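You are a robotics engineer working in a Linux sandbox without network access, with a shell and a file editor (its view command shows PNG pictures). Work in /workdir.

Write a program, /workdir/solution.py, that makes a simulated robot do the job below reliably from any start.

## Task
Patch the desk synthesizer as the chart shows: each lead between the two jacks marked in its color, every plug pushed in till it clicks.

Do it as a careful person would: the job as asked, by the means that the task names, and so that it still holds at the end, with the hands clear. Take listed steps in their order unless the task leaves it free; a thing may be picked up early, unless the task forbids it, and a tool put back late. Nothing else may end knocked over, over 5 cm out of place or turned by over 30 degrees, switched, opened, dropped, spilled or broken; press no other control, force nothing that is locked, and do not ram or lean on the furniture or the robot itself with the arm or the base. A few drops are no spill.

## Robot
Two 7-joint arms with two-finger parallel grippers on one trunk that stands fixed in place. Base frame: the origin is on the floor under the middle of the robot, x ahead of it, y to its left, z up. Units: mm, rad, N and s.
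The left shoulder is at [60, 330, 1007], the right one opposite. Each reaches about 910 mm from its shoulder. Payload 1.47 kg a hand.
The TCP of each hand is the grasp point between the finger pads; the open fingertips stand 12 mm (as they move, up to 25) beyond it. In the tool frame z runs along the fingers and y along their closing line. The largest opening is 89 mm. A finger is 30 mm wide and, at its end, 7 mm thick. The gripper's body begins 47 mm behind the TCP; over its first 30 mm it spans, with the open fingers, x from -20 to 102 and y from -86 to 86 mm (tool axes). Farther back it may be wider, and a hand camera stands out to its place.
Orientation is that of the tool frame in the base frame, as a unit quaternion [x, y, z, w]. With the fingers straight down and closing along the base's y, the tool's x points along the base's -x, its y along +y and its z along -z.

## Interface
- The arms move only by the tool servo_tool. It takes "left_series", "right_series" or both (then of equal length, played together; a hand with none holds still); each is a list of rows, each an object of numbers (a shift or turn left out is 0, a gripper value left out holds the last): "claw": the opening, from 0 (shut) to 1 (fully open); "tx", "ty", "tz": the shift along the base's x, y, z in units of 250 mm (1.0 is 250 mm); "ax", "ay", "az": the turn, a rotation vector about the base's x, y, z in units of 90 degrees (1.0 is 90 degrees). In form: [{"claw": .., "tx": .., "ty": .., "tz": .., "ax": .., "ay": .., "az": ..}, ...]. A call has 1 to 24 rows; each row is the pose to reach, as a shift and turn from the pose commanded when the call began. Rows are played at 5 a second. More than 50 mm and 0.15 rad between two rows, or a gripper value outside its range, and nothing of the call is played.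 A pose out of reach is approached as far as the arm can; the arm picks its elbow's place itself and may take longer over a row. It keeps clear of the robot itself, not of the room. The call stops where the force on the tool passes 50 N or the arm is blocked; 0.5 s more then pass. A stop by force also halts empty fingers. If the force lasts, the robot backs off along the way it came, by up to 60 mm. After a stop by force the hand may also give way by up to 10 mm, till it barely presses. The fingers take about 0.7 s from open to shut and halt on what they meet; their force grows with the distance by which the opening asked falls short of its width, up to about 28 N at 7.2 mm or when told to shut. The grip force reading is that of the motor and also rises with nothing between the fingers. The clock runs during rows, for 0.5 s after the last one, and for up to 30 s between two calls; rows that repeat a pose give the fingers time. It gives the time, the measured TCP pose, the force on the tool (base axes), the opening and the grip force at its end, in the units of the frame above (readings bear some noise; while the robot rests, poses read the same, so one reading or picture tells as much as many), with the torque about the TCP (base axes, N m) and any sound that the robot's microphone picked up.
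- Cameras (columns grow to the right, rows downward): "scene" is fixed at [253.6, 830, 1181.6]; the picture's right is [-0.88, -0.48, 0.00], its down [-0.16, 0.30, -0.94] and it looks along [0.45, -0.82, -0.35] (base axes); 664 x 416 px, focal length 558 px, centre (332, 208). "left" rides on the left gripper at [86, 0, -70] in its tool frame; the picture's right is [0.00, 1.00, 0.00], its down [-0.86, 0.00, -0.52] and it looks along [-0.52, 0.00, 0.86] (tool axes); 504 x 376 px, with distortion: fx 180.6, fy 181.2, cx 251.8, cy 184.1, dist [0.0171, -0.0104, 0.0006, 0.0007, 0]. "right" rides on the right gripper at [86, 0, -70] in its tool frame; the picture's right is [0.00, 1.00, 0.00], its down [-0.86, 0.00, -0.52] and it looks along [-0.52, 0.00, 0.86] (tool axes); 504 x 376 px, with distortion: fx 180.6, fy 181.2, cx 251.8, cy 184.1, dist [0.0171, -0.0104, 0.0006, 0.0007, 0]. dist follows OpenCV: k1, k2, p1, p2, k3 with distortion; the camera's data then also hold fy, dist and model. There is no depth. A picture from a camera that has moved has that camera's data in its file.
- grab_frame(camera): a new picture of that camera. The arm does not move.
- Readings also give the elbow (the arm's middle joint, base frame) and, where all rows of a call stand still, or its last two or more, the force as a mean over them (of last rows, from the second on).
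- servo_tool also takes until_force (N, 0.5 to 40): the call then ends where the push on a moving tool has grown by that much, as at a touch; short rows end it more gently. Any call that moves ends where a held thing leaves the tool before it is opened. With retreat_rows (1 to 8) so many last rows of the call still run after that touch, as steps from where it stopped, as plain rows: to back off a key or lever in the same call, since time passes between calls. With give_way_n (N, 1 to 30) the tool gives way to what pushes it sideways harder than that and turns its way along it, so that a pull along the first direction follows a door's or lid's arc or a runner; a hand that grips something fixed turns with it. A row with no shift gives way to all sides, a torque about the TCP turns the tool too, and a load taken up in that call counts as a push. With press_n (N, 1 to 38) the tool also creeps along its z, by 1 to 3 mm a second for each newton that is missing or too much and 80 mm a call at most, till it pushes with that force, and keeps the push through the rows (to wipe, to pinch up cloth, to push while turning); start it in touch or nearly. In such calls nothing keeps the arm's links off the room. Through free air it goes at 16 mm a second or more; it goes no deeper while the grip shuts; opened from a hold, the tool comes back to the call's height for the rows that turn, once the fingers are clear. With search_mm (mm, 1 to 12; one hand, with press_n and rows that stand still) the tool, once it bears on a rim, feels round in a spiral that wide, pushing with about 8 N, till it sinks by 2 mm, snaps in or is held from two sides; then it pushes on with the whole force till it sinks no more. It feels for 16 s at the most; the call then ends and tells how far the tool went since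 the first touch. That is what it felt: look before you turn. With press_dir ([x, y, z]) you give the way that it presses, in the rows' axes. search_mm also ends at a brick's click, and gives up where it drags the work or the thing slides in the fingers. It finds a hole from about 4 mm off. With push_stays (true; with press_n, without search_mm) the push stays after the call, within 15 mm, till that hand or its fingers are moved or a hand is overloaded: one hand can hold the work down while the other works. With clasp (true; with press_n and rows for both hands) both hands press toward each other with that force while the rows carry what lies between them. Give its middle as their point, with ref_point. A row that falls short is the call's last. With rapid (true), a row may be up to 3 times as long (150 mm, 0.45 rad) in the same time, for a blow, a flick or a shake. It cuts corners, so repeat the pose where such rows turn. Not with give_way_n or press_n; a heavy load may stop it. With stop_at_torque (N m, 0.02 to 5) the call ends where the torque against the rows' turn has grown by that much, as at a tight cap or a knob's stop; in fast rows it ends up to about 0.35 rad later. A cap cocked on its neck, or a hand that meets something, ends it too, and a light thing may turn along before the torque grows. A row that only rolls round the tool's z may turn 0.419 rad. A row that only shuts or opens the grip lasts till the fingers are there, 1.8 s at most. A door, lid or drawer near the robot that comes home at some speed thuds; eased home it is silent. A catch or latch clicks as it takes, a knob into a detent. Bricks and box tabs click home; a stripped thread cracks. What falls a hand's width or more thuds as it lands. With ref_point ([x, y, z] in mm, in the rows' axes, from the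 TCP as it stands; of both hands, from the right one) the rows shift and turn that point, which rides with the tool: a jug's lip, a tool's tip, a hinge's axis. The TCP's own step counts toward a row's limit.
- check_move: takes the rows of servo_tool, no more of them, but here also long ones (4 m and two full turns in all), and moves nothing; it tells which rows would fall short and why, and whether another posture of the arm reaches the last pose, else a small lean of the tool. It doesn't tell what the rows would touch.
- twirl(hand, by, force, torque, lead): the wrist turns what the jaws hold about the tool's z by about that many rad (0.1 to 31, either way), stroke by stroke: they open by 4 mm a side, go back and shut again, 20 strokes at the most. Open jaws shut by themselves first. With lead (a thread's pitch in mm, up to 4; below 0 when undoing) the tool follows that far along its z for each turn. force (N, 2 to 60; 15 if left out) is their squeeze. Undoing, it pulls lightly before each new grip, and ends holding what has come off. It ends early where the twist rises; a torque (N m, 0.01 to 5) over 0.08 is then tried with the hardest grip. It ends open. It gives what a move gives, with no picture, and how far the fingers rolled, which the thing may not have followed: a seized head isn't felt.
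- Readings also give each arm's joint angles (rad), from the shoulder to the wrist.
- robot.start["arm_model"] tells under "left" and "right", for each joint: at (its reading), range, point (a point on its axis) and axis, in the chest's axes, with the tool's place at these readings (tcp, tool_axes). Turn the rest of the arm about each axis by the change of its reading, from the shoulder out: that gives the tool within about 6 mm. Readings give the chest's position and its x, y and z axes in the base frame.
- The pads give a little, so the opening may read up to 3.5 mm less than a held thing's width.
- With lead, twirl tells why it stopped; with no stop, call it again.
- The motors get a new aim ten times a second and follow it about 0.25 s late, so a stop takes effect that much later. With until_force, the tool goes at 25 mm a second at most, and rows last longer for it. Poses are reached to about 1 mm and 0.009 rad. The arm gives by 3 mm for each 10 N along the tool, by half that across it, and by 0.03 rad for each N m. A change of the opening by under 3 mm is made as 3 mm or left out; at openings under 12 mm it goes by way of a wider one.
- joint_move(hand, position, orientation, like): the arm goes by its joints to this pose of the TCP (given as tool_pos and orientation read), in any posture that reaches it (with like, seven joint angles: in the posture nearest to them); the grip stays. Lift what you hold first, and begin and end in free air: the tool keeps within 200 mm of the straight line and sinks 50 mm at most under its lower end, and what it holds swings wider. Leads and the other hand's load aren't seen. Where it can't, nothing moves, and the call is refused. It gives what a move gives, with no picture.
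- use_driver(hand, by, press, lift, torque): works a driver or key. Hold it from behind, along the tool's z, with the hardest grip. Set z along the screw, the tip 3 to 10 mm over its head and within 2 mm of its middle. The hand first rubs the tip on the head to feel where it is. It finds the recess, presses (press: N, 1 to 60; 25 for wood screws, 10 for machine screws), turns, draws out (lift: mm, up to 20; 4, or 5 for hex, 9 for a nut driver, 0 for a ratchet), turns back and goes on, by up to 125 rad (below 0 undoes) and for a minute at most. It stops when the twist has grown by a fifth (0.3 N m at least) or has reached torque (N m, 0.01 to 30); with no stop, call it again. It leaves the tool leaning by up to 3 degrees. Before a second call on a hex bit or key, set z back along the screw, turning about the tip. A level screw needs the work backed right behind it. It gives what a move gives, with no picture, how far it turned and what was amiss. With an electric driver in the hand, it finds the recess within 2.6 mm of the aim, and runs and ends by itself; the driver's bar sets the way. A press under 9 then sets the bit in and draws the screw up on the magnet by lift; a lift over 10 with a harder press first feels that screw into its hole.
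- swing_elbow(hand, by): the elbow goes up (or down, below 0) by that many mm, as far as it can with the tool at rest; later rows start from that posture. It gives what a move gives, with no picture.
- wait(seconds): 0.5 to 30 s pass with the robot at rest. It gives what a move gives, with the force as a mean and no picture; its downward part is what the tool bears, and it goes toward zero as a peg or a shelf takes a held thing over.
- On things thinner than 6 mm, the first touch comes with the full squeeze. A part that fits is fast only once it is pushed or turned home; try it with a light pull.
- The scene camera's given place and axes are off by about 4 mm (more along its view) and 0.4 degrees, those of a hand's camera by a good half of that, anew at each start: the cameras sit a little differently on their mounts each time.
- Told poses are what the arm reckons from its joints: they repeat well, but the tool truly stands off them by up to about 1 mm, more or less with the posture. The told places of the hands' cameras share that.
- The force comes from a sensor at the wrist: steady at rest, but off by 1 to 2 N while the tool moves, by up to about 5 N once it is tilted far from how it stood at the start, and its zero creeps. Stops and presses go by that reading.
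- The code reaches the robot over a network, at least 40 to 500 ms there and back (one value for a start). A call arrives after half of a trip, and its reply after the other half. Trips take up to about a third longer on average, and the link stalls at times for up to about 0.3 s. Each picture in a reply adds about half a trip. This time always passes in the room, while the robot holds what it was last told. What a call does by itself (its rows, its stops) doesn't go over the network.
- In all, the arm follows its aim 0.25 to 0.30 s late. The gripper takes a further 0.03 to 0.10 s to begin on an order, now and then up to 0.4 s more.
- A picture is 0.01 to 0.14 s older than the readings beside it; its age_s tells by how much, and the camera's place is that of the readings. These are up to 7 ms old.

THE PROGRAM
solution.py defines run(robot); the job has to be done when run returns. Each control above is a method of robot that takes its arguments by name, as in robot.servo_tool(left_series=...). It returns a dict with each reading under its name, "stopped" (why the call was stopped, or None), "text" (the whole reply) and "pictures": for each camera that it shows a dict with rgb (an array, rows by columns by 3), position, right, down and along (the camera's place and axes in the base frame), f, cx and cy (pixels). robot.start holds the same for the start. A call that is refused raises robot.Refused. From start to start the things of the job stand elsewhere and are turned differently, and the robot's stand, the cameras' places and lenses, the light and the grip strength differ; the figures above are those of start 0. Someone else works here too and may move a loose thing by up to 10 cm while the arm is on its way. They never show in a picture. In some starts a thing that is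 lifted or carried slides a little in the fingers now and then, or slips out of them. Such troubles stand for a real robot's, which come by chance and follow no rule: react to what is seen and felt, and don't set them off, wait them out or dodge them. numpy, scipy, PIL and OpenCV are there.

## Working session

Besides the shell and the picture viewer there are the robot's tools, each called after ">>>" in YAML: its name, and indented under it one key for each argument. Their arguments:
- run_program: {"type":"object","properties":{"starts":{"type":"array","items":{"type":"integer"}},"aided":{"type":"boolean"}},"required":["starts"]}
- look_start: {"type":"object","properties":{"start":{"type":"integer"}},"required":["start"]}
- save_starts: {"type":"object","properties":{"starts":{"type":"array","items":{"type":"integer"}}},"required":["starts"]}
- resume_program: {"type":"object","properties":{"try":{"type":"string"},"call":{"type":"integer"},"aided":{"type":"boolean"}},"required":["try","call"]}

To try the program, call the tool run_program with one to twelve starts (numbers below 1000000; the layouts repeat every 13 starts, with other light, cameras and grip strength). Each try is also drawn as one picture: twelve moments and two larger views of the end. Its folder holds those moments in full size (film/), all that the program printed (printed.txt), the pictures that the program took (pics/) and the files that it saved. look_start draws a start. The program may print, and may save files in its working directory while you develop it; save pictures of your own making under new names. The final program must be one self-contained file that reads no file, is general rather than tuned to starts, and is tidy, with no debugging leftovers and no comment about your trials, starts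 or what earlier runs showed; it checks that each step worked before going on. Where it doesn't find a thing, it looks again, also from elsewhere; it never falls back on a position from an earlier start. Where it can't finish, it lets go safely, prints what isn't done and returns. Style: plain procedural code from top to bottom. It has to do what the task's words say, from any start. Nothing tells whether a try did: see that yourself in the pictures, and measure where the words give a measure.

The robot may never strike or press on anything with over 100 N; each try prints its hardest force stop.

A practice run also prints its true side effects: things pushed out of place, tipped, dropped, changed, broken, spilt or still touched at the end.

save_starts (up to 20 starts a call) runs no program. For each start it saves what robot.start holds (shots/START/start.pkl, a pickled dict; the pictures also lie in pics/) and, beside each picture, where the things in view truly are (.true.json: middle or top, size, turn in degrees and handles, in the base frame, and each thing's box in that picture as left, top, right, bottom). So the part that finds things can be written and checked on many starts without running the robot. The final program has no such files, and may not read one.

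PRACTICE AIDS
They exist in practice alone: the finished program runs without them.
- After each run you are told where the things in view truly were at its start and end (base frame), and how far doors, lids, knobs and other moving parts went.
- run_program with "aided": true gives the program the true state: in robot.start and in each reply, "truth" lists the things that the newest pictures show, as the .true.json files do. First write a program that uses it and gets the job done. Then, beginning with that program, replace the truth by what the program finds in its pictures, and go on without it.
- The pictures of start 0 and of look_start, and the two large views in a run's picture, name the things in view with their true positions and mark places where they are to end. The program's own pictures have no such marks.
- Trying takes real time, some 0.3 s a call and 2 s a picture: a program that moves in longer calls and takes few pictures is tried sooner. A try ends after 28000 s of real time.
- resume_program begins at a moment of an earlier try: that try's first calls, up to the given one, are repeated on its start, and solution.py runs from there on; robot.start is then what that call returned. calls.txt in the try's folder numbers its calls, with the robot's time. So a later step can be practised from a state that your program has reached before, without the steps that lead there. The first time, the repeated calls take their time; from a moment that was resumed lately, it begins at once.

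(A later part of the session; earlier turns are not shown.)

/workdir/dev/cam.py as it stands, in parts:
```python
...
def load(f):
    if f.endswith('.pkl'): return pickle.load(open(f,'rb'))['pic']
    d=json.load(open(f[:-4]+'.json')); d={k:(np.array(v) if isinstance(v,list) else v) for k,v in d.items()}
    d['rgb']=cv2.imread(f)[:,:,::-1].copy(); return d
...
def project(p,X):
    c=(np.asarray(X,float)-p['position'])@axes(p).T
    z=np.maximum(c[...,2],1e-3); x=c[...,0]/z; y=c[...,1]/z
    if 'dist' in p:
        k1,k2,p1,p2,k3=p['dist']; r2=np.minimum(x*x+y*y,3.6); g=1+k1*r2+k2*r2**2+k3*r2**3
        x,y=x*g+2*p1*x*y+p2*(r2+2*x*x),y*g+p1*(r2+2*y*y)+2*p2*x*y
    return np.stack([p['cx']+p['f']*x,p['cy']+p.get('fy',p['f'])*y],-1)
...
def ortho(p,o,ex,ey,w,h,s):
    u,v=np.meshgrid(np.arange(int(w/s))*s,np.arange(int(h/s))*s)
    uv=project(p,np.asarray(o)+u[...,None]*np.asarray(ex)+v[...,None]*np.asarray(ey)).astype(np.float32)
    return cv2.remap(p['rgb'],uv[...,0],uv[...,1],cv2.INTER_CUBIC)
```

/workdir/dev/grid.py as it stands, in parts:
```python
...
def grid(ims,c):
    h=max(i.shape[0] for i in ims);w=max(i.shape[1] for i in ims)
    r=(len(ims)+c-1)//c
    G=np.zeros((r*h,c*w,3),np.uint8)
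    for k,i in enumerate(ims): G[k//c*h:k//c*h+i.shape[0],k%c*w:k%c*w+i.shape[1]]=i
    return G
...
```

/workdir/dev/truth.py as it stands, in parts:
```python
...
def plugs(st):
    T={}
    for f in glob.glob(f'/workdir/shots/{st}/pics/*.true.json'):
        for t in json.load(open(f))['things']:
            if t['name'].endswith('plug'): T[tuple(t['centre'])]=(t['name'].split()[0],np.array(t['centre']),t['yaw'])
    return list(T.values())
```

```bash
cd /workdir; cat dev/t_syn.py; cat dev/t_ba.py; cat dev/kin.py; cat dev/truth.py; cat dev/pk.py dev/grid.py; ls runs | tail -30
```

```text
import sys; sys.path.insert(0,'dev')
from cam import *; from grid import grid
import time
def panel_template(s):
    u,v=np.meshgrid(np.arange(-200,201,s),np.arange(-200,201,s)); return u,v
def find(p,z=795,s=4.):
    x0,y0,w,h=1100,600,1200,750
    im=ortho(p,[x0,y0,z],[0,-1,0],[-1,0,0],w,h,s/2).astype(np.float32)+8
    im=cv2.resize(im,None,fx=.5,fy=.5,interpolation=cv2.INTER_AREA)
    blue=np.clip(np.log(im[...,2]/im[...,0]),-0.6,0.6); lum=np.log(im.mean(2)); dark=lum-cv2.GaussianBlur(lum,(0,0),20/s)
    best=(-9,)
    a,b=np.meshgrid(np.arange(-200,201,s),np.arange(-200,201,s))
    for yaw in range(-60,61,3):
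        c,n=np.cos(np.radians(yaw)),np.sin(np.radians(yaw))
        u=a*c-b*n; v=-(b*c+a*n)
        ins=(abs(u)<170)&(abs(v)<80); mod=np.round(u/68)
        t1=np.where(ins,np.where(mod%2==1,0.6,-0.4),0).astype(np.float32); t1[ins]-=t1[ins].mean()
        t2=(ins&(np.hypot(u-68*mod,v-42)<10)).astype(np.float32)
        sc=cv2.filter2D(blue,-1,t1/np.abs(t1).sum())*6-cv2.filter2D(dark,-1,t2/t2.sum())
        j,i=np.unravel_index(sc.argmax(),sc.shape)
        if sc[j,i]>best[0]: best=(float(sc[j,i]),x0-j*s-s/4,y0-i*s-s/4,yaw)
    return best
if __name__=='__main__':
  ims=[]
  for st in range(13):
    t=time.time(); b=find(load(f'sv/{st}/left3.pkl')); print(st,b,find(load(f'sv/{st}/right2.pkl')),round(time.time()-t,1))
    _,x,y,yaw=b; f=np.array([np.cos(np.radians(yaw)),np.sin(np.radians(yaw)),0]); e=np.array([f[1],-f[0],0])
    if st%2==0:
      for v in('left3','right5'):
        ims.append(ortho(load(f'sv/{st}/{v}.pkl'),np.array([x,y,796])-e*190+f*10,e,-f,380,100,0.5)[:,:,::-1])
  cv2.imwrite('v/a.png',grid(ims,2))
import sys; sys.path.insert(0,'dev')
from cam import *; from t_syn import find
from scipy.optimize import least_squares
from scipy.spatial.transform import Rotation as Rot
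np.set_printoptions(precision=2,suppress=True,linewidth=200)
J=np.array([(68*m+du,v,0) for m in range(-2,3) for du,v in((0,-9),(-17,-53),(17,-53))],float)
SC=np.array([(68*m+du,v,-2) for m in range(-2,3) for du in(-26,26) for v in(-78,78)],float)
PAT=np.vstack([J,SC])
def world(s,P):
    f=np.array([np.cos(s[3]),np.sin(s[3]),0]); e=np.array([f[1],-f[0],0]); return s[:3]+P[:,:1]*e+P[:,1:2]*f+P[:,2:]*[0,0,1]
def spotmap(g,s):
    b=cv2.GaussianBlur(g,(0,0),0.7/s); ring=None
    for a in np.arange(12)*np.pi/6:
        w=cv2.warpAffine(b,np.float32([[1,0,3.3/s*np.cos(a)],[0,1,3.3/s*np.sin(a)]]),b.shape[::-1],borderMode=cv2.BORDER_REPLICATE)
        ring=w if ring is None else np.minimum(ring,w)
    return ring-b,b
def spot(p,X,win):
    s=0.25; r=win+5
    uv=project(p,X)
    if not(8<uv[0]<495 and 8<uv[1]<335): return None
    g=np.log(ortho(p,X+[r,r,0],[0,-1,0],[-1,0,0],2*r,2*r,s).astype(np.float32).mean(2)+15)
    m,b=spotmap(g,s); k=int(5/s); w=m[k:-k,k:-k]; j,i=np.unravel_index(w.argmax(),w.shape)
    if w[j,i]<0.15: return None
    y,x=np.mgrid[:m.shape[0],:m.shape[1]]; near=np.hypot(y-j-k,x-i-k)<2.2/s
    lin=np.exp(b); wt=np.clip((lin[j+k,i+k]+0.7*(lin[j+k,i+k]*np.exp(w[j,i])-lin[j+k,i+k]))-lin,0,None)*near
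    return project(p,X+[r-s*(wt*y).sum()/wt.sum(),r-s*(wt*x).sum()/wt.sum(),0])
def cal(p,c):
    q=dict(p); A=axes(p); q['position']=p['position']+c[:3]@A; A=Rot.from_rotvec(c[3:]).as_matrix()@A
    q['right'],q['down'],q['along']=A; return q
D=[]
for st in range(13):
    ps={(h,k):load(f'sv/{st}/{h}{k}.pkl') for h in('left','right') for k in(1,2,3,4,5)}
    _,x,y,yaw=find(ps['left',3]); s=np.array([x,y,796,np.radians(yaw)]); c={'left':np.zeros(6),'right':np.zeros(6)}
    for it,(win,keys) in enumerate(((9,[('left',3)]),(4,list(ps)),(2,list(ps)))):
        obs=[(key,i,uv) for key in keys for i,X in enumerate(world(s,PAT)) if (it or i<15) for uv in[spot(cal(ps[key],c[key[0]]),X,win)] if uv is not None]
        def res(v):
            W=world(v[:4],PAT); cc={'left':v[4:10],'right':v[10:]}; q={k:cal(ps[k],cc[k[0]]) for k in keys}
            return np.r_[np.concatenate([project(q[k],W[i])-uv for k,i,uv in obs])/0.5,v[4:]/np.tile([2,2,2,.004,.004,.004],2)]
        v=least_squares(res,np.r_[s,c['left'],c['right']],loss='cauchy',x_scale=np.r_[1,1,1,.01,np.tile([1,1,1,.005,.005,.005],2)]).x
        s=v[:4]; c={'left':v[4:10],'right':v[10:]}
    r=res(v)[:-12].reshape(-1,2)*0.5
    print(st,len(obs),'med',np.median(np.hypot(*r.T)).round(2),s[:3],np.degrees(s[3]).round(2),v[4:7],np.degrees(v[7:10]),v[10:13],np.degrees(v[13:]))
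    D.append((s,[(cal(ps[k],c[k[0]]),i,uv) for (k,i,uv),e in zip(obs,r) if np.hypot(*e)<2.5]))
for i in range(len(PAT)):
    o=[(s,p,uv) for s,ob in D for p,j,uv in ob if j==i]
    if len(o)>10:
        x=least_squares(lambda P:np.concatenate([project(p,world(s,P[None])[0])-uv for s,p,uv in o]),PAT[i],loss='cauchy',f_scale=0.5).x
        print(i,len(o),PAT[i],x,end=' | ' if i%2==0 else '\n')
import numpy as np, pickle
from scipy.spatial.transform import Rotation as Rot
from scipy.optimize import least_squares
M=pickle.load(open('/workdir/shots/0/start.pkl','rb'))['arm_model']
CH=np.array([0,0,1007.])
def fk(h,q,pts=False):
    m=M[h]; R=np.eye(3); t=np.zeros(3); P=[]
    for a,p,d in zip(m['axis'],m['point'],np.asarray(q)-m['at']):
        P.append(R@p+t+CH)
        r=Rot.from_rotvec(np.array(a)/np.linalg.norm(a)*d).as_matrix(); t=t+R@(p-r@p); R=R@r
    out=(R@m['tcp']+t+CH,R@np.array(m['tool_axes']).T)
    return out+(np.array(P),) if pts else out
def ik(h,p,R,q0,w=2.0):
    lo,hi=np.array(M[h]['range']).T; q0=np.clip(q0,lo+0.03,hi-0.03)
    def f(q):
        a,b=fk(h,q); return np.r_[a-p,300*Rot.from_matrix(b@R.T).as_rotvec(),w*(q-q0)]
    s=least_squares(f,q0,bounds=(lo+0.02,hi-0.02)); return s.x,np.linalg.norm(s.fun[:6])
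import json,glob,re,numpy as np
def plugs(st):
    T={}
    for f in glob.glob(f'/workdir/shots/{st}/pics/*.true.json'):
        for t in json.load(open(f))['things']:
            if t['name'].endswith('plug'): T[tuple(t['centre'])]=(t['name'].split()[0],np.array(t['centre']),t['yaw'])
    return list(T.values())
import sys; sys.path.insert(0,'dev')
from cam import *; from grid import grid
out,c,sc,d=sys.argv[1],int(sys.argv[2]),float(sys.argv[3]),sys.argv[4]
ims=[]
for t in sys.argv[5:]:
    im=load(f'{d}/{t}.pkl')['rgb'][:,:,::-1].copy(); im=cv2.resize(im,None,fx=sc,fy=sc,interpolation=cv2.INTER_CUBIC if sc>1 else cv2.INTER_AREA)
    cv2.putText(im,t,(4,14),0,0.5,(0,255,255),1); ims.append(im)
cv2.imwrite(out,grid(ims,c))
import sys,cv2,numpy as np
def grid(ims,c):
    h=max(i.shape[0] for i in ims);w=max(i.shape[1] for i in ims)
    r=(len(ims)+c-1)//c
    G=np.zeros((r*h,c*w,3),np.uint8)
    for k,i in enumerate(ims): G[k//c*h:k//c*h+i.shape[0],k%c*w:k%c*w+i.shape[1]]=i
    return G
if __name__=='__main__':
    out,c,sc=sys.argv[1],int(sys.argv[2]),float(sys.argv[3])
    ims=[]
    for f in sys.argv[4:]:
        im=cv2.imread(f); im=cv2.resize(im,None,fx=sc,fy=sc,interpolation=cv2.INTER_CUBIC if sc>1 else cv2.INTER_AREA)
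        cv2.putText(im,f.split('/')[-1][:-4],(4,14),0,0.45,(0,255,255),1); ims.append(im)
    cv2.imwrite(out,grid(ims,c))
002_start0
003_start0
004_start0
005_start0
006_start0
006_start1
006_start2
006_start3
006_start4
006_start5
006_start6
007_start10
007_start11
007_start12
007_start7
007_start8
007_start9
008_start0
009_start0
010_start0
```

```bash
cd /workdir; python dev/grid.py v/a.png 2 1.4 start0/pics/000_scene.png start0/pics/000_left.png start0/pics/000_right.png; python dev/pk.py v/b.png 3 1.0 sv/0 left0 left1 left2 right0 right1 right2 left3 left4 left5; cat solution.py | tail -60; ls runs/010_start0 runs/010_start0/film; cat runs/010_start0/log.txt | cut -c1-260 | tail -30
```

```text
from scipy.spatial.transform import Rotation as Rot

def unit(v):
    v=np.asarray(v,float); return v/np.linalg.norm(v)
def frame(z,x):
    z=unit(z); x=np.asarray(x,float); x=unit(x-z*(x@z)); return np.column_stack([x,np.cross(z,x),z])
def tilted(az,tilt,cam_up=True):
    az=np.radians(az); t=np.radians(tilt); h=np.array([np.cos(az),np.sin(az),0])
    z=h*np.sin(t)+np.array([0,0,-np.cos(t)]); x=h*np.cos(t)+np.array([0,0,np.sin(t)])
    return frame(z,x if cam_up else -x)
class S: pass
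def init(robot):
    S.robot=robot; S.r=robot.start; S.cmd={}; S.n=0
    for h in('left','right'): S.cmd[h]=pose(h)
def pose(h):
    return np.array(S.r[h+'_tool_pos'],float),Rot.from_quat(S.r[h+'_orientation']).as_matrix()
def show(h,tag=''):
    r=S.r
    LOG(tag,'t',r['time'],h,r[h+'_tool_pos'],'F',r[h+'_contact_force'],'M',r[h+'_moment'],'open',r[h+'_opening'],r[h+'_gripper_force'],'q',r[h+'_joint angles'],'stop',r['stopped'])
def rows_to(p0,R0,p,R,step=45,rstep=0.14,n=None):
    d=np.asarray(p,float)-p0; w=Rot.from_matrix(R@R0.T).as_rotvec()
    n=n or max(1,int(np.ceil(max(np.linalg.norm(d)/step,np.linalg.norm(w)/rstep))))
    return [dict(zip(('tx','ty','tz','ax','ay','az'),map(float,np.r_[d*k/n/250,w*k/n/(np.pi/2)]))) for k in range(1,n+1)]
def move(h,p,R=None,claw=None,step=45,rstep=0.14,**kw):
    p0,R0=pose(h); R=R0 if R is None else R
    rows=rows_to(p0,R0,p,R,step,rstep)
    if len(rows)>24:
        k=24/len(rows)*0.9
        move(h,p0+(np.asarray(p)-p0)*k,Rot.from_rotvec(Rot.from_matrix(R@R0.T).as_rotvec()*k).as_matrix()@R0,claw,step,rstep,**kw)
        return move(h,p,R,claw,step,rstep,**kw)
    if claw is not None:
        for r in rows: r['claw']=claw
    S.r=S.robot.servo_tool(**{h+'_series':rows},**kw); return S.r
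def grip(h,claw):
    S.r=S.robot.servo_tool(**{h+'_series':[{'claw':claw}]}); return S.r
def jmove(h,p,R,like=None):
    kw={} if like is None else {'like':list(map(float,like))}
    S.r=S.robot.joint_move(hand=h,position=list(map(float,p)),orientation=list(map(float,Rot.from_matrix(R).as_quat())),**kw); return S.r
def snap(c,tag=None):
    r=S.robot.grab_frame(camera=c); p=r['pictures'][c]
    if tag:
        pickle.dump(dict(pic=p,r={k:v for k,v in S.r.items() if k not in('pictures','arm_model')},truth=r.get('truth')),open(f'{tag}.pkl','wb'))
    return p
def LOG(*a):
    with open('log.txt','a') as f: print(*a,file=f)
def snd():
    t=S.r['text']; 
    ex=[l for l in t.split('\n') if not l.startswith(('left_','right_','chest','time','left joints','right joints'))]
    if ex: LOG('     >>',ex,[k for k in S.r if not k.startswith(('left','right','chest'))])
def run(robot):
    init(robot)
    h='left'
    def tr():
        t=robot.grab_frame(camera='right').get('truth',[])
        return [(x['centre'],x.get('tilt'),x.get('foot_top_z')) for x in t if x['name']=='green plug'][:1]
    for k in range(22):
        S.r=robot.servo_tool(left_series=[{'tz':-2/250}]*2); r=S.r; LOG(r['left_tool_pos'],r['left_contact_force'],r['left_orientation'],tr()); snd()
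        if S.r[h+'_contact_force'][2]>30: break
    snap(h,'c3'); snap('right','d3')
    LOG([x for x in robot.grab_frame(camera='right')['truth'] if 'synth' in x['name'] or 'knob' in x['name'] or 'jack' in x['name'] or 'chart' in x['name']])
runs/010_start0:
c3.pkl
calls.txt
d3.pkl
film
film.png
log.txt
pics
printed.txt
solution.py

runs/010_start0/film:
00_36s.png
01_42s.png
02_47s.png
03_53s.png
04_59s.png
05_64s.png
06_69s.png
07_75s.png
08_81s.png
09_87s.png
10_92s.png
11_92s.png
[679.8, -42.1, 826.7] [1.2, 0.0, 1.2] [0.746, -0.098, 0.653, 0.085] [([702.0, -49.0, 819.0], 2, [793.0, 845.0])]
[679.4, -42.3, 825.5] [-0.9, 1.5, 4.4] [0.746, -0.098, 0.654, 0.085] [([702.0, -49.0, 818.0], 2, [792.0, 844.0])]
[679.4, -42.3, 825.0] [-1.9, 2.0, 6.3] [0.745, -0.097, 0.654, 0.086] [([702.0, -49.0, 817.0], 2, [792.0, 843.0])]
[679.5, -42.3, 824.5] [-2.8, 2.3, 7.6] [0.745, -0.097, 0.655, 0.086] [([702.0, -49.0, 817.0], 2, [791.0, 843.0])]
[679.4, -42.1, 821.3] [-2.3, 2.1, 6.8] [0.745, -0.098, 0.654, 0.086] [([702.0, -49.0, 814.0], 2, [788.0, 840.0])]
[679.3, -42.1, 821.2] [-3.8, 3.1, 9.4] [0.744, -0.097, 0.655, 0.085] [([702.0, -49.0, 814.0], 2, [788.0, 840.0])]
[679.2, -42.1, 820.8] [-5.1, 3.8, 11.5] [0.743, -0.096, 0.656, 0.085] [([702.0, -49.0, 813.0], 2, [788.0, 839.0])]
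[679.2, -42.2, 820.6] [-5.9, 4.4, 12.8] [0.743, -0.096, 0.657, 0.086] [([702.0, -49.0, 813.0], 3, [787.0, 839.0])]
[679.2, -42.2, 820.2] [-7.5, 5.2, 15.1] [0.742, -0.096, 0.658, 0.086] [([701.0, -49.0, 813.0], 3, [787.0, 839.0])]
[679.3, -42.2, 820.0] [-8.7, 5.9, 17.7] [0.741, -0.096, 0.659, 0.086] [([702.0, -49.0, 812.0], 3, [787.0, 838.0])]
[679.3, -42.3, 819.6] [-9.7, 6.4, 19.1] [0.741, -0.095, 0.66, 0.086] [([702.0, -49.0, 812.0], 3, [786.0, 838.0])]
[680.0, -42.3, 814.9] [-7.2, 5.3, 16.4] [0.741, -0.096, 0.659, 0.086] [([702.0, -49.0, 808.0], 2, [782.0, 833.0])]
     >> ['heard: snap'] ['stopped', 'text', 'time', 'heard', 'truth', 'pictures']
[680.0, -42.3, 814.9] [-6.3, 4.9, 17.6] [0.741, -0.096, 0.659, 0.086] [([702.0, -49.0, 808.0], 2, [782.0, 833.0])]
[680.0, -42.3, 814.8] [-7.9, 5.9, 20.2] [0.739, -0.095, 0.661, 0.086] [([702.0, -49.0, 808.0], 2, [782.0, 833.0])]
[680.1, -42.3, 814.6] [-9.2, 6.6, 22.4] [0.738, -0.095, 0.663, 0.086] [([702.0, -49.0, 808.0], 2, [782.0, 833.0])]
[680.6, -42.5, 814.0] [-10.0, 7.1, 23.9] [0.736, -0.094, 0.664, 0.087] [([702.0, -49.0, 808.0], 0, [782.0, 833.0])]
[680.9, -42.6, 813.7] [-11.8, 8.1, 25.5] [0.735, -0.094, 0.666, 0.087] [([703.0, -49.0, 807.0], 0, [782.0, 833.0])]
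[680.9, -42.6, 813.5] [-11.8, 7.6, 27.3] [0.734, -0.094, 0.667, 0.087] [([703.0, -49.0, 807.0], 0, [782.0, 833.0])]
[681.1, -42.7, 813.4] [-13.4, 8.4, 29.7] [0.732, -0.093, 0.669, 0.087] [([703.0, -49.0, 808.0], 0, [782.0, 833.0])]
[681.3, -42.8, 812.9] [-13.3, 9.1, 31.6] [0.73, -0.093, 0.671, 0.087] [([703.0, -49.0, 808.0], 0, [782.0, 833.0])]
[{'name': 'desk synthesizer', 'centre': [710.0, -50.0, 769.0], 'size': [378.0, 174.0, 58.0], 'yaw': -100.0, 'tilt': 0, 'foot_top_z': [740.0, 798.0]}, {'name': 'envelope knob', 'centre': [750.0, -57.0, 806.0], 'handles': [[750.0, -57.0, 808.0]], 'moves': 'turns
```

View /workdir/v/a.png

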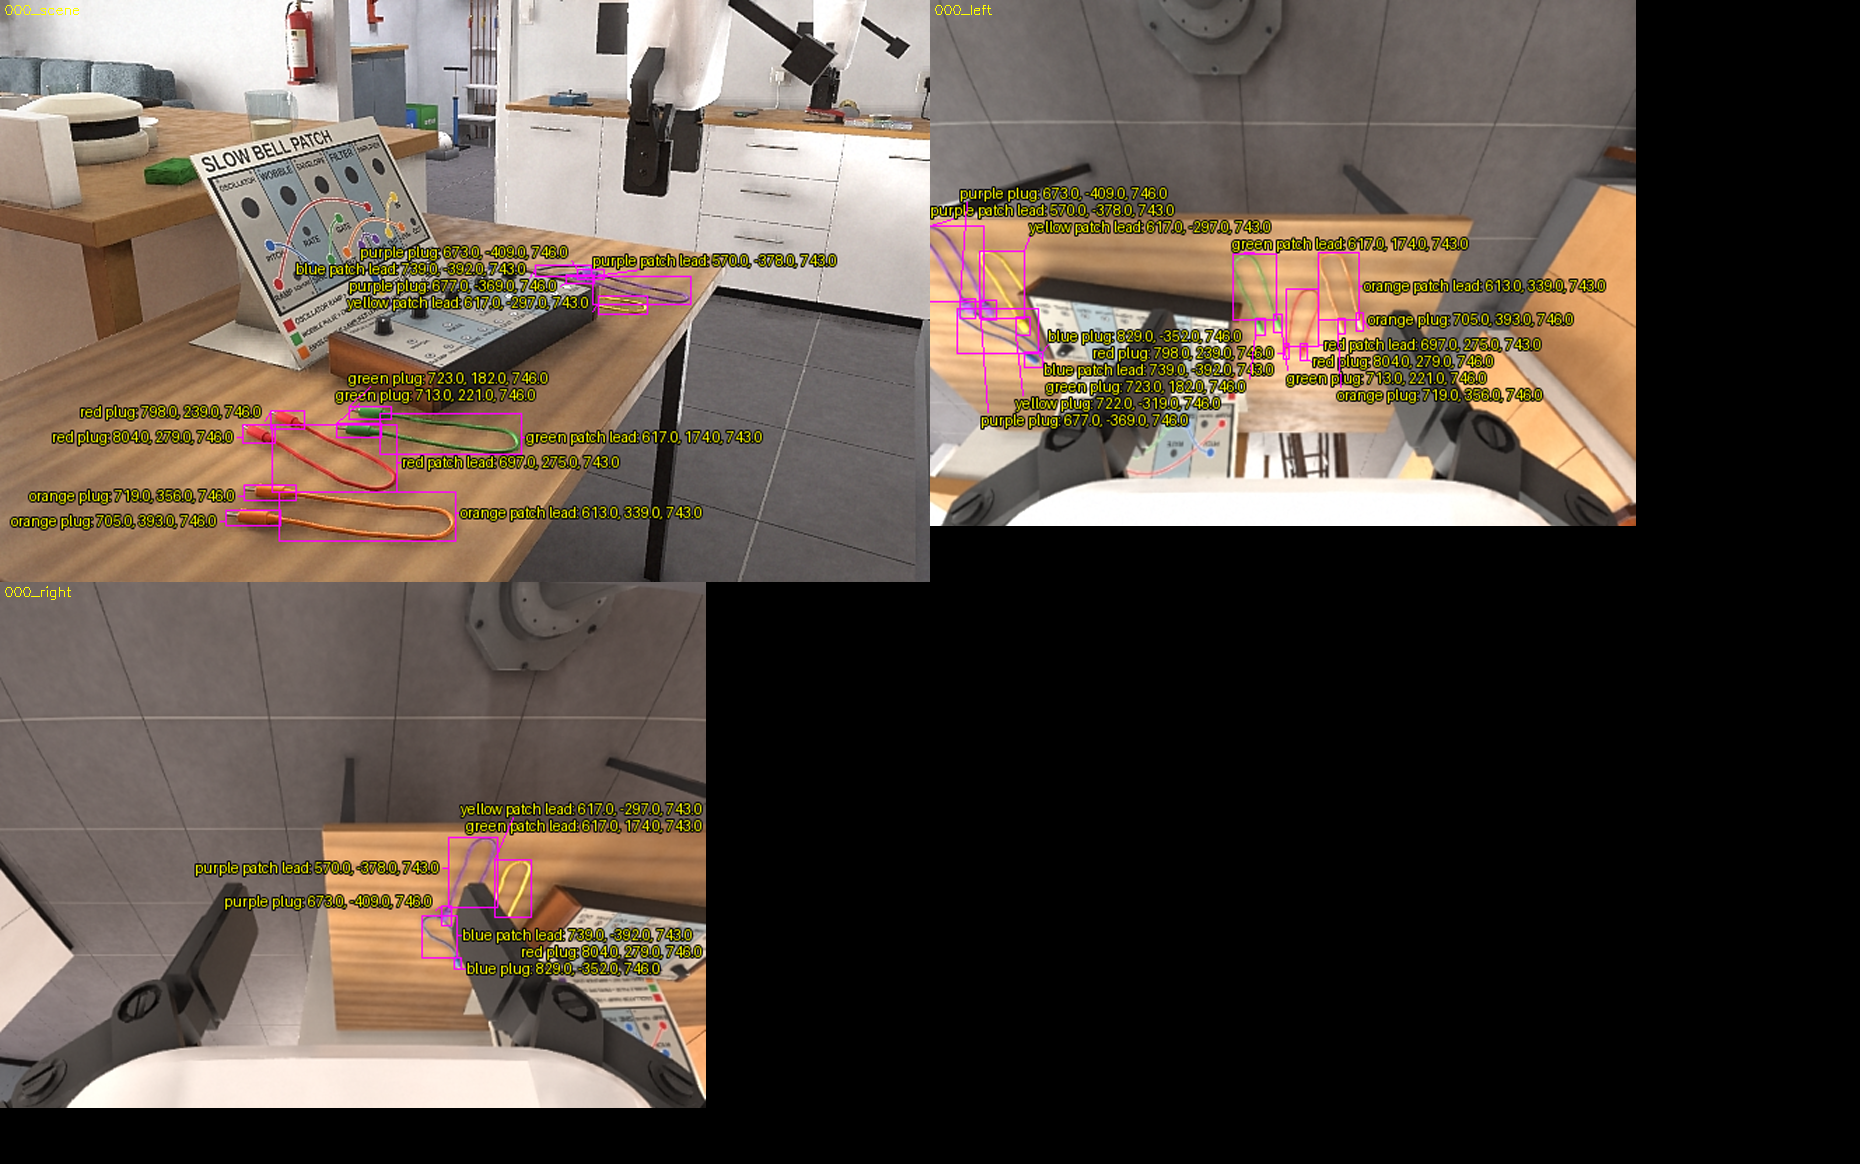

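View /workdir/v/b.png

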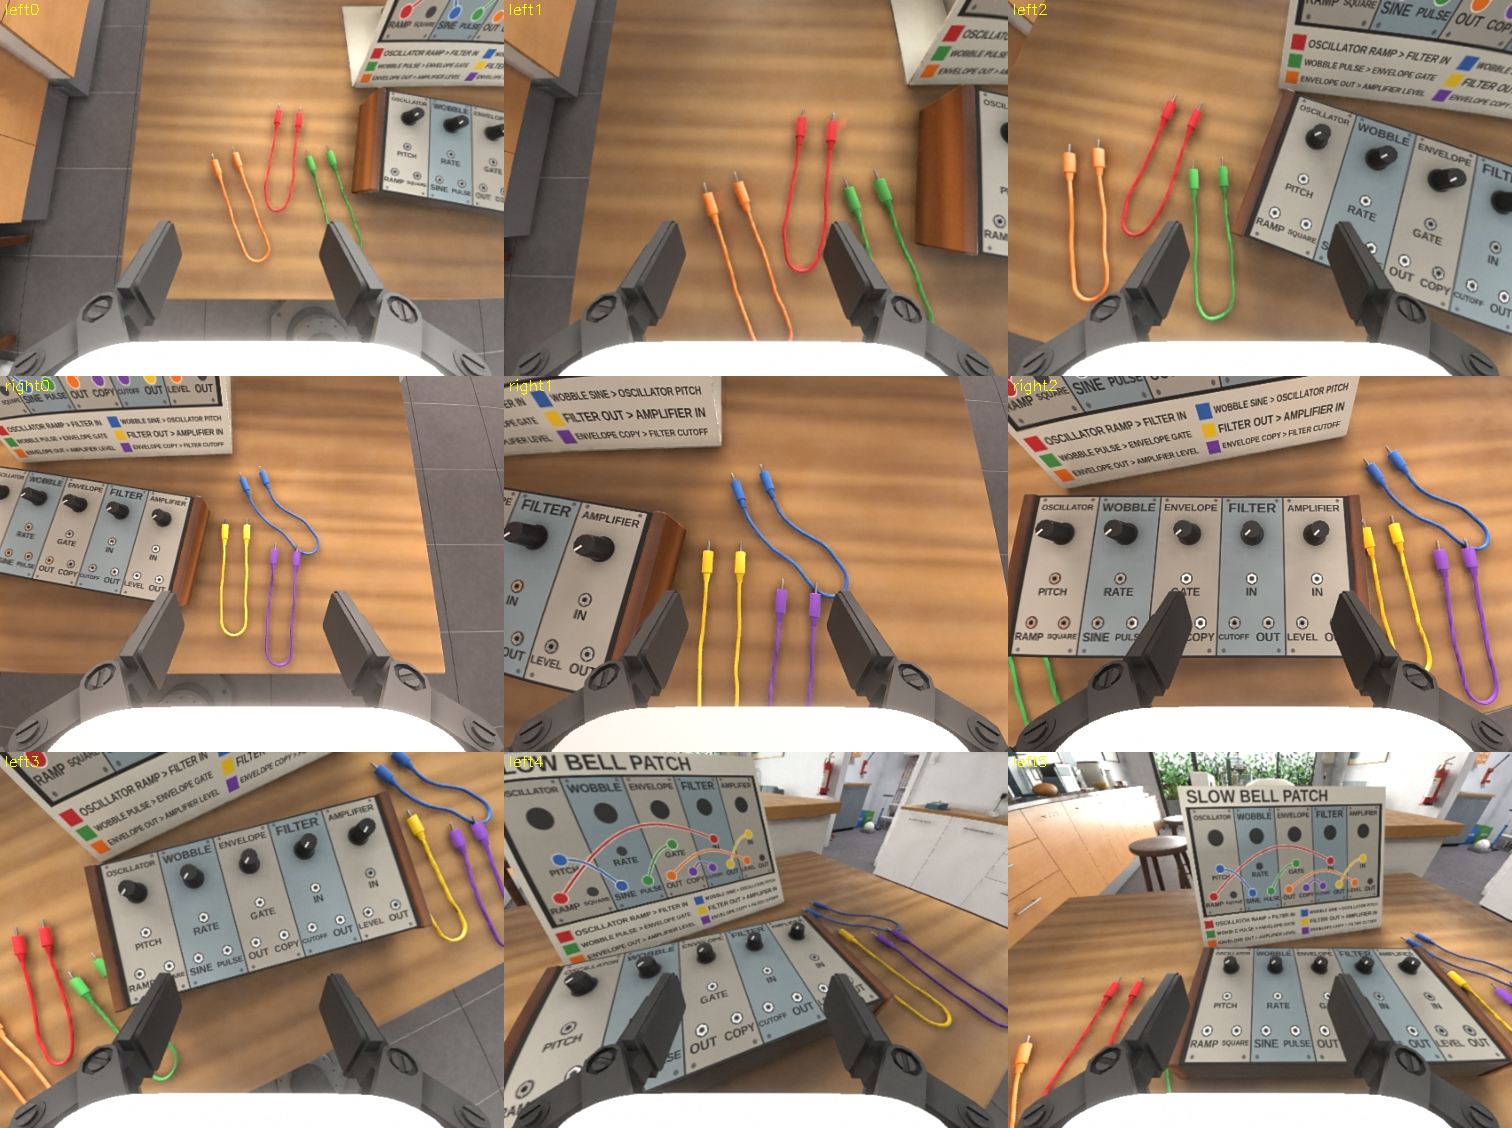

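```bash
cd /workdir; ls runs/00[3-5]*/*.pkl runs/008*/*.pkl runs/009*/*.pkl | tr '\n' ' '; cat > dev/t_c1.py <<'E'
import sys; sys.path.insert(0,'dev')
from cam import *; from grid import grid; from truth import plugs
ims=[]
for st in range(13):
    P=plugs(st)
    for col,h in(('orange','left'),('yellow','right')):
        c=[p for p in P if p[0]==col]
        if not c: ims.append(np.zeros((120,120,3),np.uint8)); continue
        X=np.mean([p[1] for p in c],0)
        for k in(0,1):
            p=load(f'sv/{st}/{h}{k}.pkl')
            ims.append(ortho(p,X+[55,55,0],[0,-1,0],[-1,0,0],110,110,0.7)[:,:,::-1])
cv2.imwrite('v/a.png',grid(ims,8))
E
python dev/t_c1.py; python dev/pk.py v/b.png 2 1.6 runs/010_start0 c3 d3
```

```text
runs/003_start0/b0.pkl runs/003_start0/b1.pkl runs/003_start0/b2.pkl runs/004_start0/c0.pkl runs/004_start0/c1.pkl runs/004_start0/c2.pkl runs/004_start0/c3.pkl runs/004_start0/c4.pkl runs/004_start0/d0.pkl runs/004_start0/d1.pkl runs/004_start0/d2.pkl runs/004_start0/d3.pkl runs/004_start0/d4.pkl runs/004_start0/d5.pkl runs/004_start0/d6.pkl runs/004_start0/d7.pkl runs/004_start0/d8.pkl runs/004_start0/e0.pkl runs/004_start0/e1.pkl runs/004_start0/e2.pkl runs/004_start0/e3.pkl runs/004_start0/e4.pkl runs/004_start0/e5.pkl runs/004_start0/e6.pkl runs/004_start0/e7.pkl runs/004_start0/e8.pkl runs/005_start0/c0.pkl runs/008_start0/c0.pkl runs/008_start0/c1.pkl runs/008_start0/c2.pkl runs/008_start0/c3.pkl runs/008_start0/d1.pkl runs/008_start0/d2.pkl runs/008_start0/d3.pkl runs/008_start0/d4.pkl runs/008_start0/e1.pkl runs/008_start0/e2.pkl runs/009_start0/c3.pkl runs/009_start0/d3.pkl 
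```

View /workdir/v/a.png

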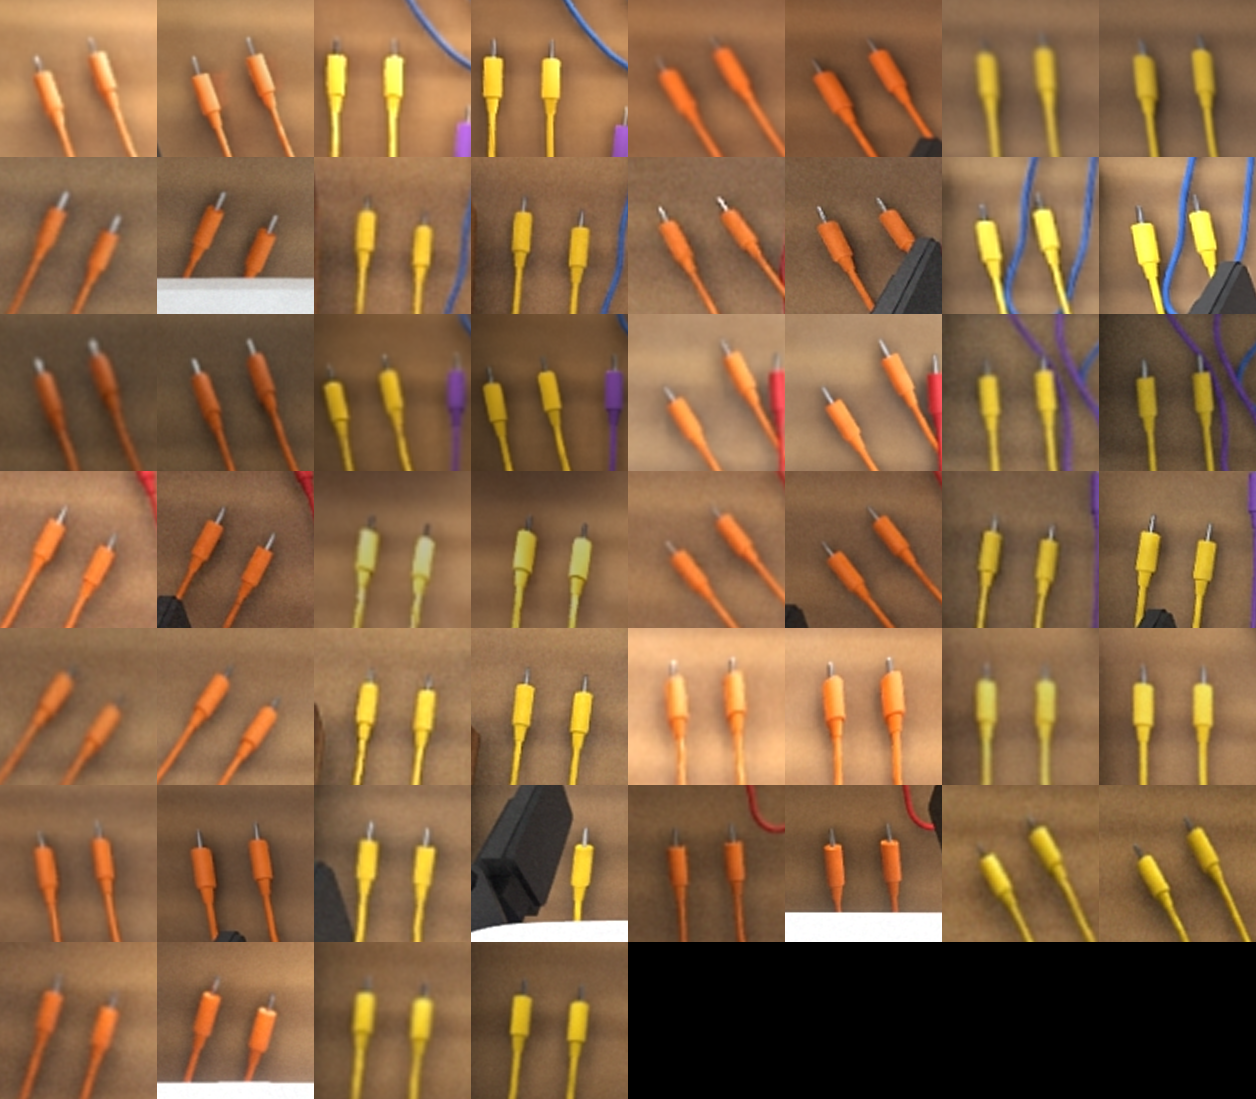

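View /workdir/v/b.png

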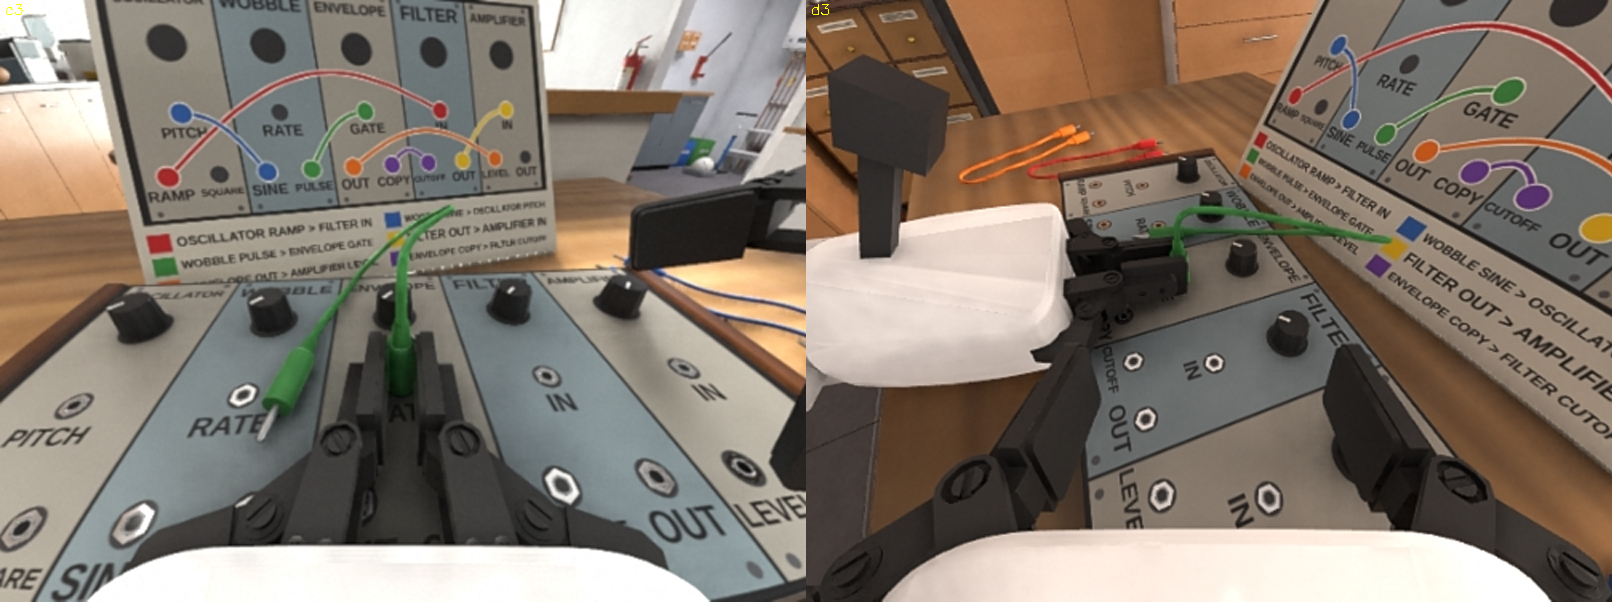

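```bash
cd /workdir; cat > dev/t_c2.py <<'E'
import sys; sys.path.insert(0,'dev')
from cam import *; from truth import plugs
np.set_printoptions(precision=2,suppress=True,linewidth=200)
for col,h in(('orange','left'),('yellow','right'),('red','left'),('green','left'),('blue','right')):
  print(col)
  for st in range(13):
    P=[p for p in plugs(st) if p[0]==col]
    if not P: continue
    p=load(f'sv/{st}/{h}0.pkl'); im=p['rgb'].astype(np.float32)
    hsv=cv2.cvtColor(im/255,cv2.COLOR_RGB2HSV)
    px=[]
    for _,c,y in P:
        X=c+np.array([[a,b,0] for a in np.arange(-9,10,1.) for b in np.arange(-9,10,1.)])
        uv=np.round(project(p,X)).astype(int); v=im[uv[:,1],uv[:,0]]; 
        w=np.median(im[max(0,uv[0,1]-30):uv[0,1]+30,max(0,uv[0,0]-30):uv[0,0]+30].reshape(-1,3),0)
        d=np.linalg.norm(v-w,axis=1); px.append(v[d>np.percentile(d,75)])
    m=np.median(np.vstack(px),0)
    s=1 if h=='left' else -1
    X=np.array([[a,s*b,740] for a in np.arange(620,900,3.) for b in np.arange(250,520,3.)]); uv=np.round(project(p,X)).astype(int); W=im[uv[:,1].clip(0,375),uv[:,0].clip(0,503)]
    f=lambda c:(c[...,0]-c[...,2])/(c[...,0]*0.5+64)
    H=lambda c:cv2.cvtColor(np.float32(c/255)[None,None],cv2.COLOR_RGB2HSV)[0,0]
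    if col in('orange','yellow') or st%3==0: print(st,m,H(m),'wood',np.median(W,0),H(np.median(W,0)),'v %.2f'%f(m),np.percentile(f(W),[50,90]))
E
python dev/t_c2.py
```

```text
orange
0 [255. 217. 151.] [38.08  0.41  1.  ] wood [193. 143.  98.] [28.42  0.49  0.76] v 0.54 [0.58 0.63]
1 [255. 123.  47.] [21.92  0.82  1.  ] wood [151. 105.  71.] [25.5   0.53  0.59] v 1.09 [0.57 0.61]
2 [224. 125.  62.] [23.33  0.72  0.88] wood [135. 105.  76.] [29.49  0.44  0.53] v 0.92 [0.45 0.48]
3 [251. 134.  61.] [23.05  0.76  0.98] wood [137. 104.  79.] [25.86  0.42  0.54] v 1.00 [0.44 0.49]
4 [167.  87.  44.] [20.98  0.74  0.65] wood [100.  75.  51.] [29.39  0.49  0.39] v 0.83 [0.43 0.55]
5 [255. 174.  87.] [31.07  0.66  1.  ] wood [176.5 138.  103. ] [28.57  0.42  0.69] v 0.88 [0.48 0.51]
6 [255. 146.  65.] [25.58  0.75  1.  ] wood [171. 123.  88.] [25.3   0.49  0.67] v 0.99 [0.55 0.6 ]
7 [253.  139.   64.5] [23.71  0.75  0.99] wood [157. 114.  79.] [26.92  0.5   0.62] v 0.99 [0.54 0.59]
8 [226. 129.  64.] [24.07  0.72  0.89] wood [136. 103.  73.] [28.57  0.46  0.53] v 0.92 [0.47 0.5 ]
9 [214. 123.  58.] [25.    0.73  0.84] wood [214. 160. 114.] [27.6   0.47  0.84] v 0.91 [0.58 0.61]
10 [235. 121.  52.] [22.62  0.78  0.92] wood [137. 101.  72.] [26.77  0.47  0.54] v 1.01 [0.48 0.52]
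11 [209. 105.  39.] [23.29  0.81  0.82] wood [99. 71. 48.] [27.06  0.52  0.39] v 1.01 [0.46 0.54]
12 [238. 119.  48.] [22.42  0.8   0.93] wood [112.  84.  64.] [25.    0.43  0.44] v 1.04 [0.44 0.56]
yellow
0 [255. 255. 123.] [60.    0.52  1.  ] wood [196. 142.  96.] [27.6   0.51  0.77] v 0.69 [0.63 0.67]
1 [229. 192.  58.] [47.02  0.75  0.9 ] wood [136. 106.  82.] [26.67  0.4   0.53] v 0.96 [0.42 0.45]
2 [255. 208.  58.] [45.69  0.77  1.  ] wood [149. 109.  78.] [26.2   0.48  0.58] v 1.03 [0.52 0.57]
3 [255. 252.  99.] [58.85  0.61  1.  ] wood [167. 133. 101.] [29.09  0.4   0.65] v 0.81 [0.46 0.49]
4 [223.  176.5  39. ] [44.84  0.83  0.87] wood [117.  85.  56.] [28.52  0.52  0.46] v 1.05 [0.52 0.58]
5 [238. 203.  59.] [48.27  0.75  0.93] wood [127.  99.  73.] [28.89  0.43  0.5 ] v 0.98 [0.43 0.49]
6 [194. 190. 137.] [55.79  0.29  0.76] wood [138. 105.  76.] [28.06  0.45  0.54] v 0.35 [0.48 0.53]
7 [214. 181.  55.] [47.55  0.74  0.84] wood [123.  95.  70.] [28.3   0.43  0.48] v 0.93 [0.43 0.46]
8 [255. 228.  72.] [51.15  0.72  1.  ] wood [156. 119.  86.] [28.29  0.45  0.61] v 0.96 [0.5  0.55]
9 [216. 200.  88.] [52.5   0.59  0.85] wood [151. 115.  82.] [28.7   0.46  0.59] v 0.74 [0.51 0.54]
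10 [255. 218.  59.] [48.67  0.77  1.  ] wood [149. 115.  85.] [28.12  0.43  0.58] v 1.02 [0.48 0.52]
11 [240. 210.  69.] [49.47  0.71  0.94] wood [126.  94.  61.] [30.46  0.52  0.49] v 0.93 [0.52 0.58]
12 [244. 208.  53.] [48.69  0.78  0.96] wood [126.  94.  65.] [28.52  0.48  0.49] v 1.03 [0.48 0.54]
red
0 [248.  83.  81.] [0.72 0.67 0.97] wood [193. 143.  98.] [28.42  0.49  0.76] v 0.89 [0.58 0.63]
3 [197.  59.  65.] [357.39   0.7    0.77] wood [137. 104.  79.] [25.86  0.42  0.54] v 0.81 [0.44 0.49]
6 [243.  68.  70.] [359.31   0.72   0.95] wood [171. 123.  88.] [25.3   0.49  0.67] v 0.93 [0.55 0.6 ]
9 [241.  71.  66.] [1.71 0.73 0.95] wood [214. 160. 114.] [27.6   0.47  0.84] v 0.95 [0.58 0.61]
12 [251.  65.  69.] [358.71   0.74   0.98] wood [112.  84.  64.] [25.    0.43  0.44] v 0.96 [0.44 0.56]
green
0 [128. 225. 118.] [114.39   0.48   0.88] wood [193. 143.  98.] [28.42  0.49  0.76] v 0.08 [0.58 0.63]
3 [ 78. 148.  84.] [125.14   0.47   0.58] wood [137. 104.  79.] [25.86  0.42  0.54] v -0.06 [0.44 0.49]
6 [103. 185. 100.] [117.88   0.46   0.73] wood [171. 123.  88.] [25.3   0.49  0.67] v 0.03 [0.55 0.6 ]
9 [113. 205. 108.] [116.91   0.47   0.8 ] wood [214. 160. 114.] [27.6   0.47  0.84] v 0.04 [0.58 0.61]
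12 [ 72. 146.  71.] [119.2    0.51   0.57] wood [112.  84.  64.] [25.    0.43  0.44] v 0.01 [0.44 0.56]
blue
0 [ 94. 147. 228.] [216.27   0.59   0.89] wood [196. 142.  96.] [27.6   0.51  0.77] v -1.21 [0.63 0.67]
3 [ 76. 133. 228.] [217.5    0.67   0.89] wood [167. 133. 101.] [29.09  0.4   0.65] v -1.49 [0.46 0.49]
6 [ 72. 119. 182.] [214.36   0.6    0.71] wood [138. 105.  76.] [28.06  0.45  0.54] v -1.10 [0.48 0.53]
9 [ 70. 112. 180.] [217.09   0.61   0.71] wood [151. 115.  82.] [28.7   0.46  0.59] v -1.11 [0.51 0.54]
12 [ 71. 120. 213.] [219.3    0.67   0.84] wood [126.  94.  65.] [28.52  0.48  0.49] v -1.43 [0.48 0.54]
```

```bash
cd /workdir; cat > dev/t_ch0.py <<'E'
import sys; sys.path.insert(0,'dev')
from cam import *; from grid import grid
import json,glob
for st in range(13):
    for f in glob.glob(f'shots/{st}/pics/*scene.true.json'):
        for t in json.load(open(f))['things']:
            if 'chart' in t['name'] or 'synth' in t['name']: print(st,{k:v for k,v in t.items() if k in('centre','size','yaw','tilt','foot_top_z')},end=' ')
    print()
ims=[load(f'sv/{st}/{v}.pkl')['rgb'][:260,:,::-1] for st in (1,4,6,9) for v in('left5','right5','left4')]
cv2.imwrite('v/a.png',grid(ims,3))
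E
python dev/t_ch0.py
```

```text
(no output)
```

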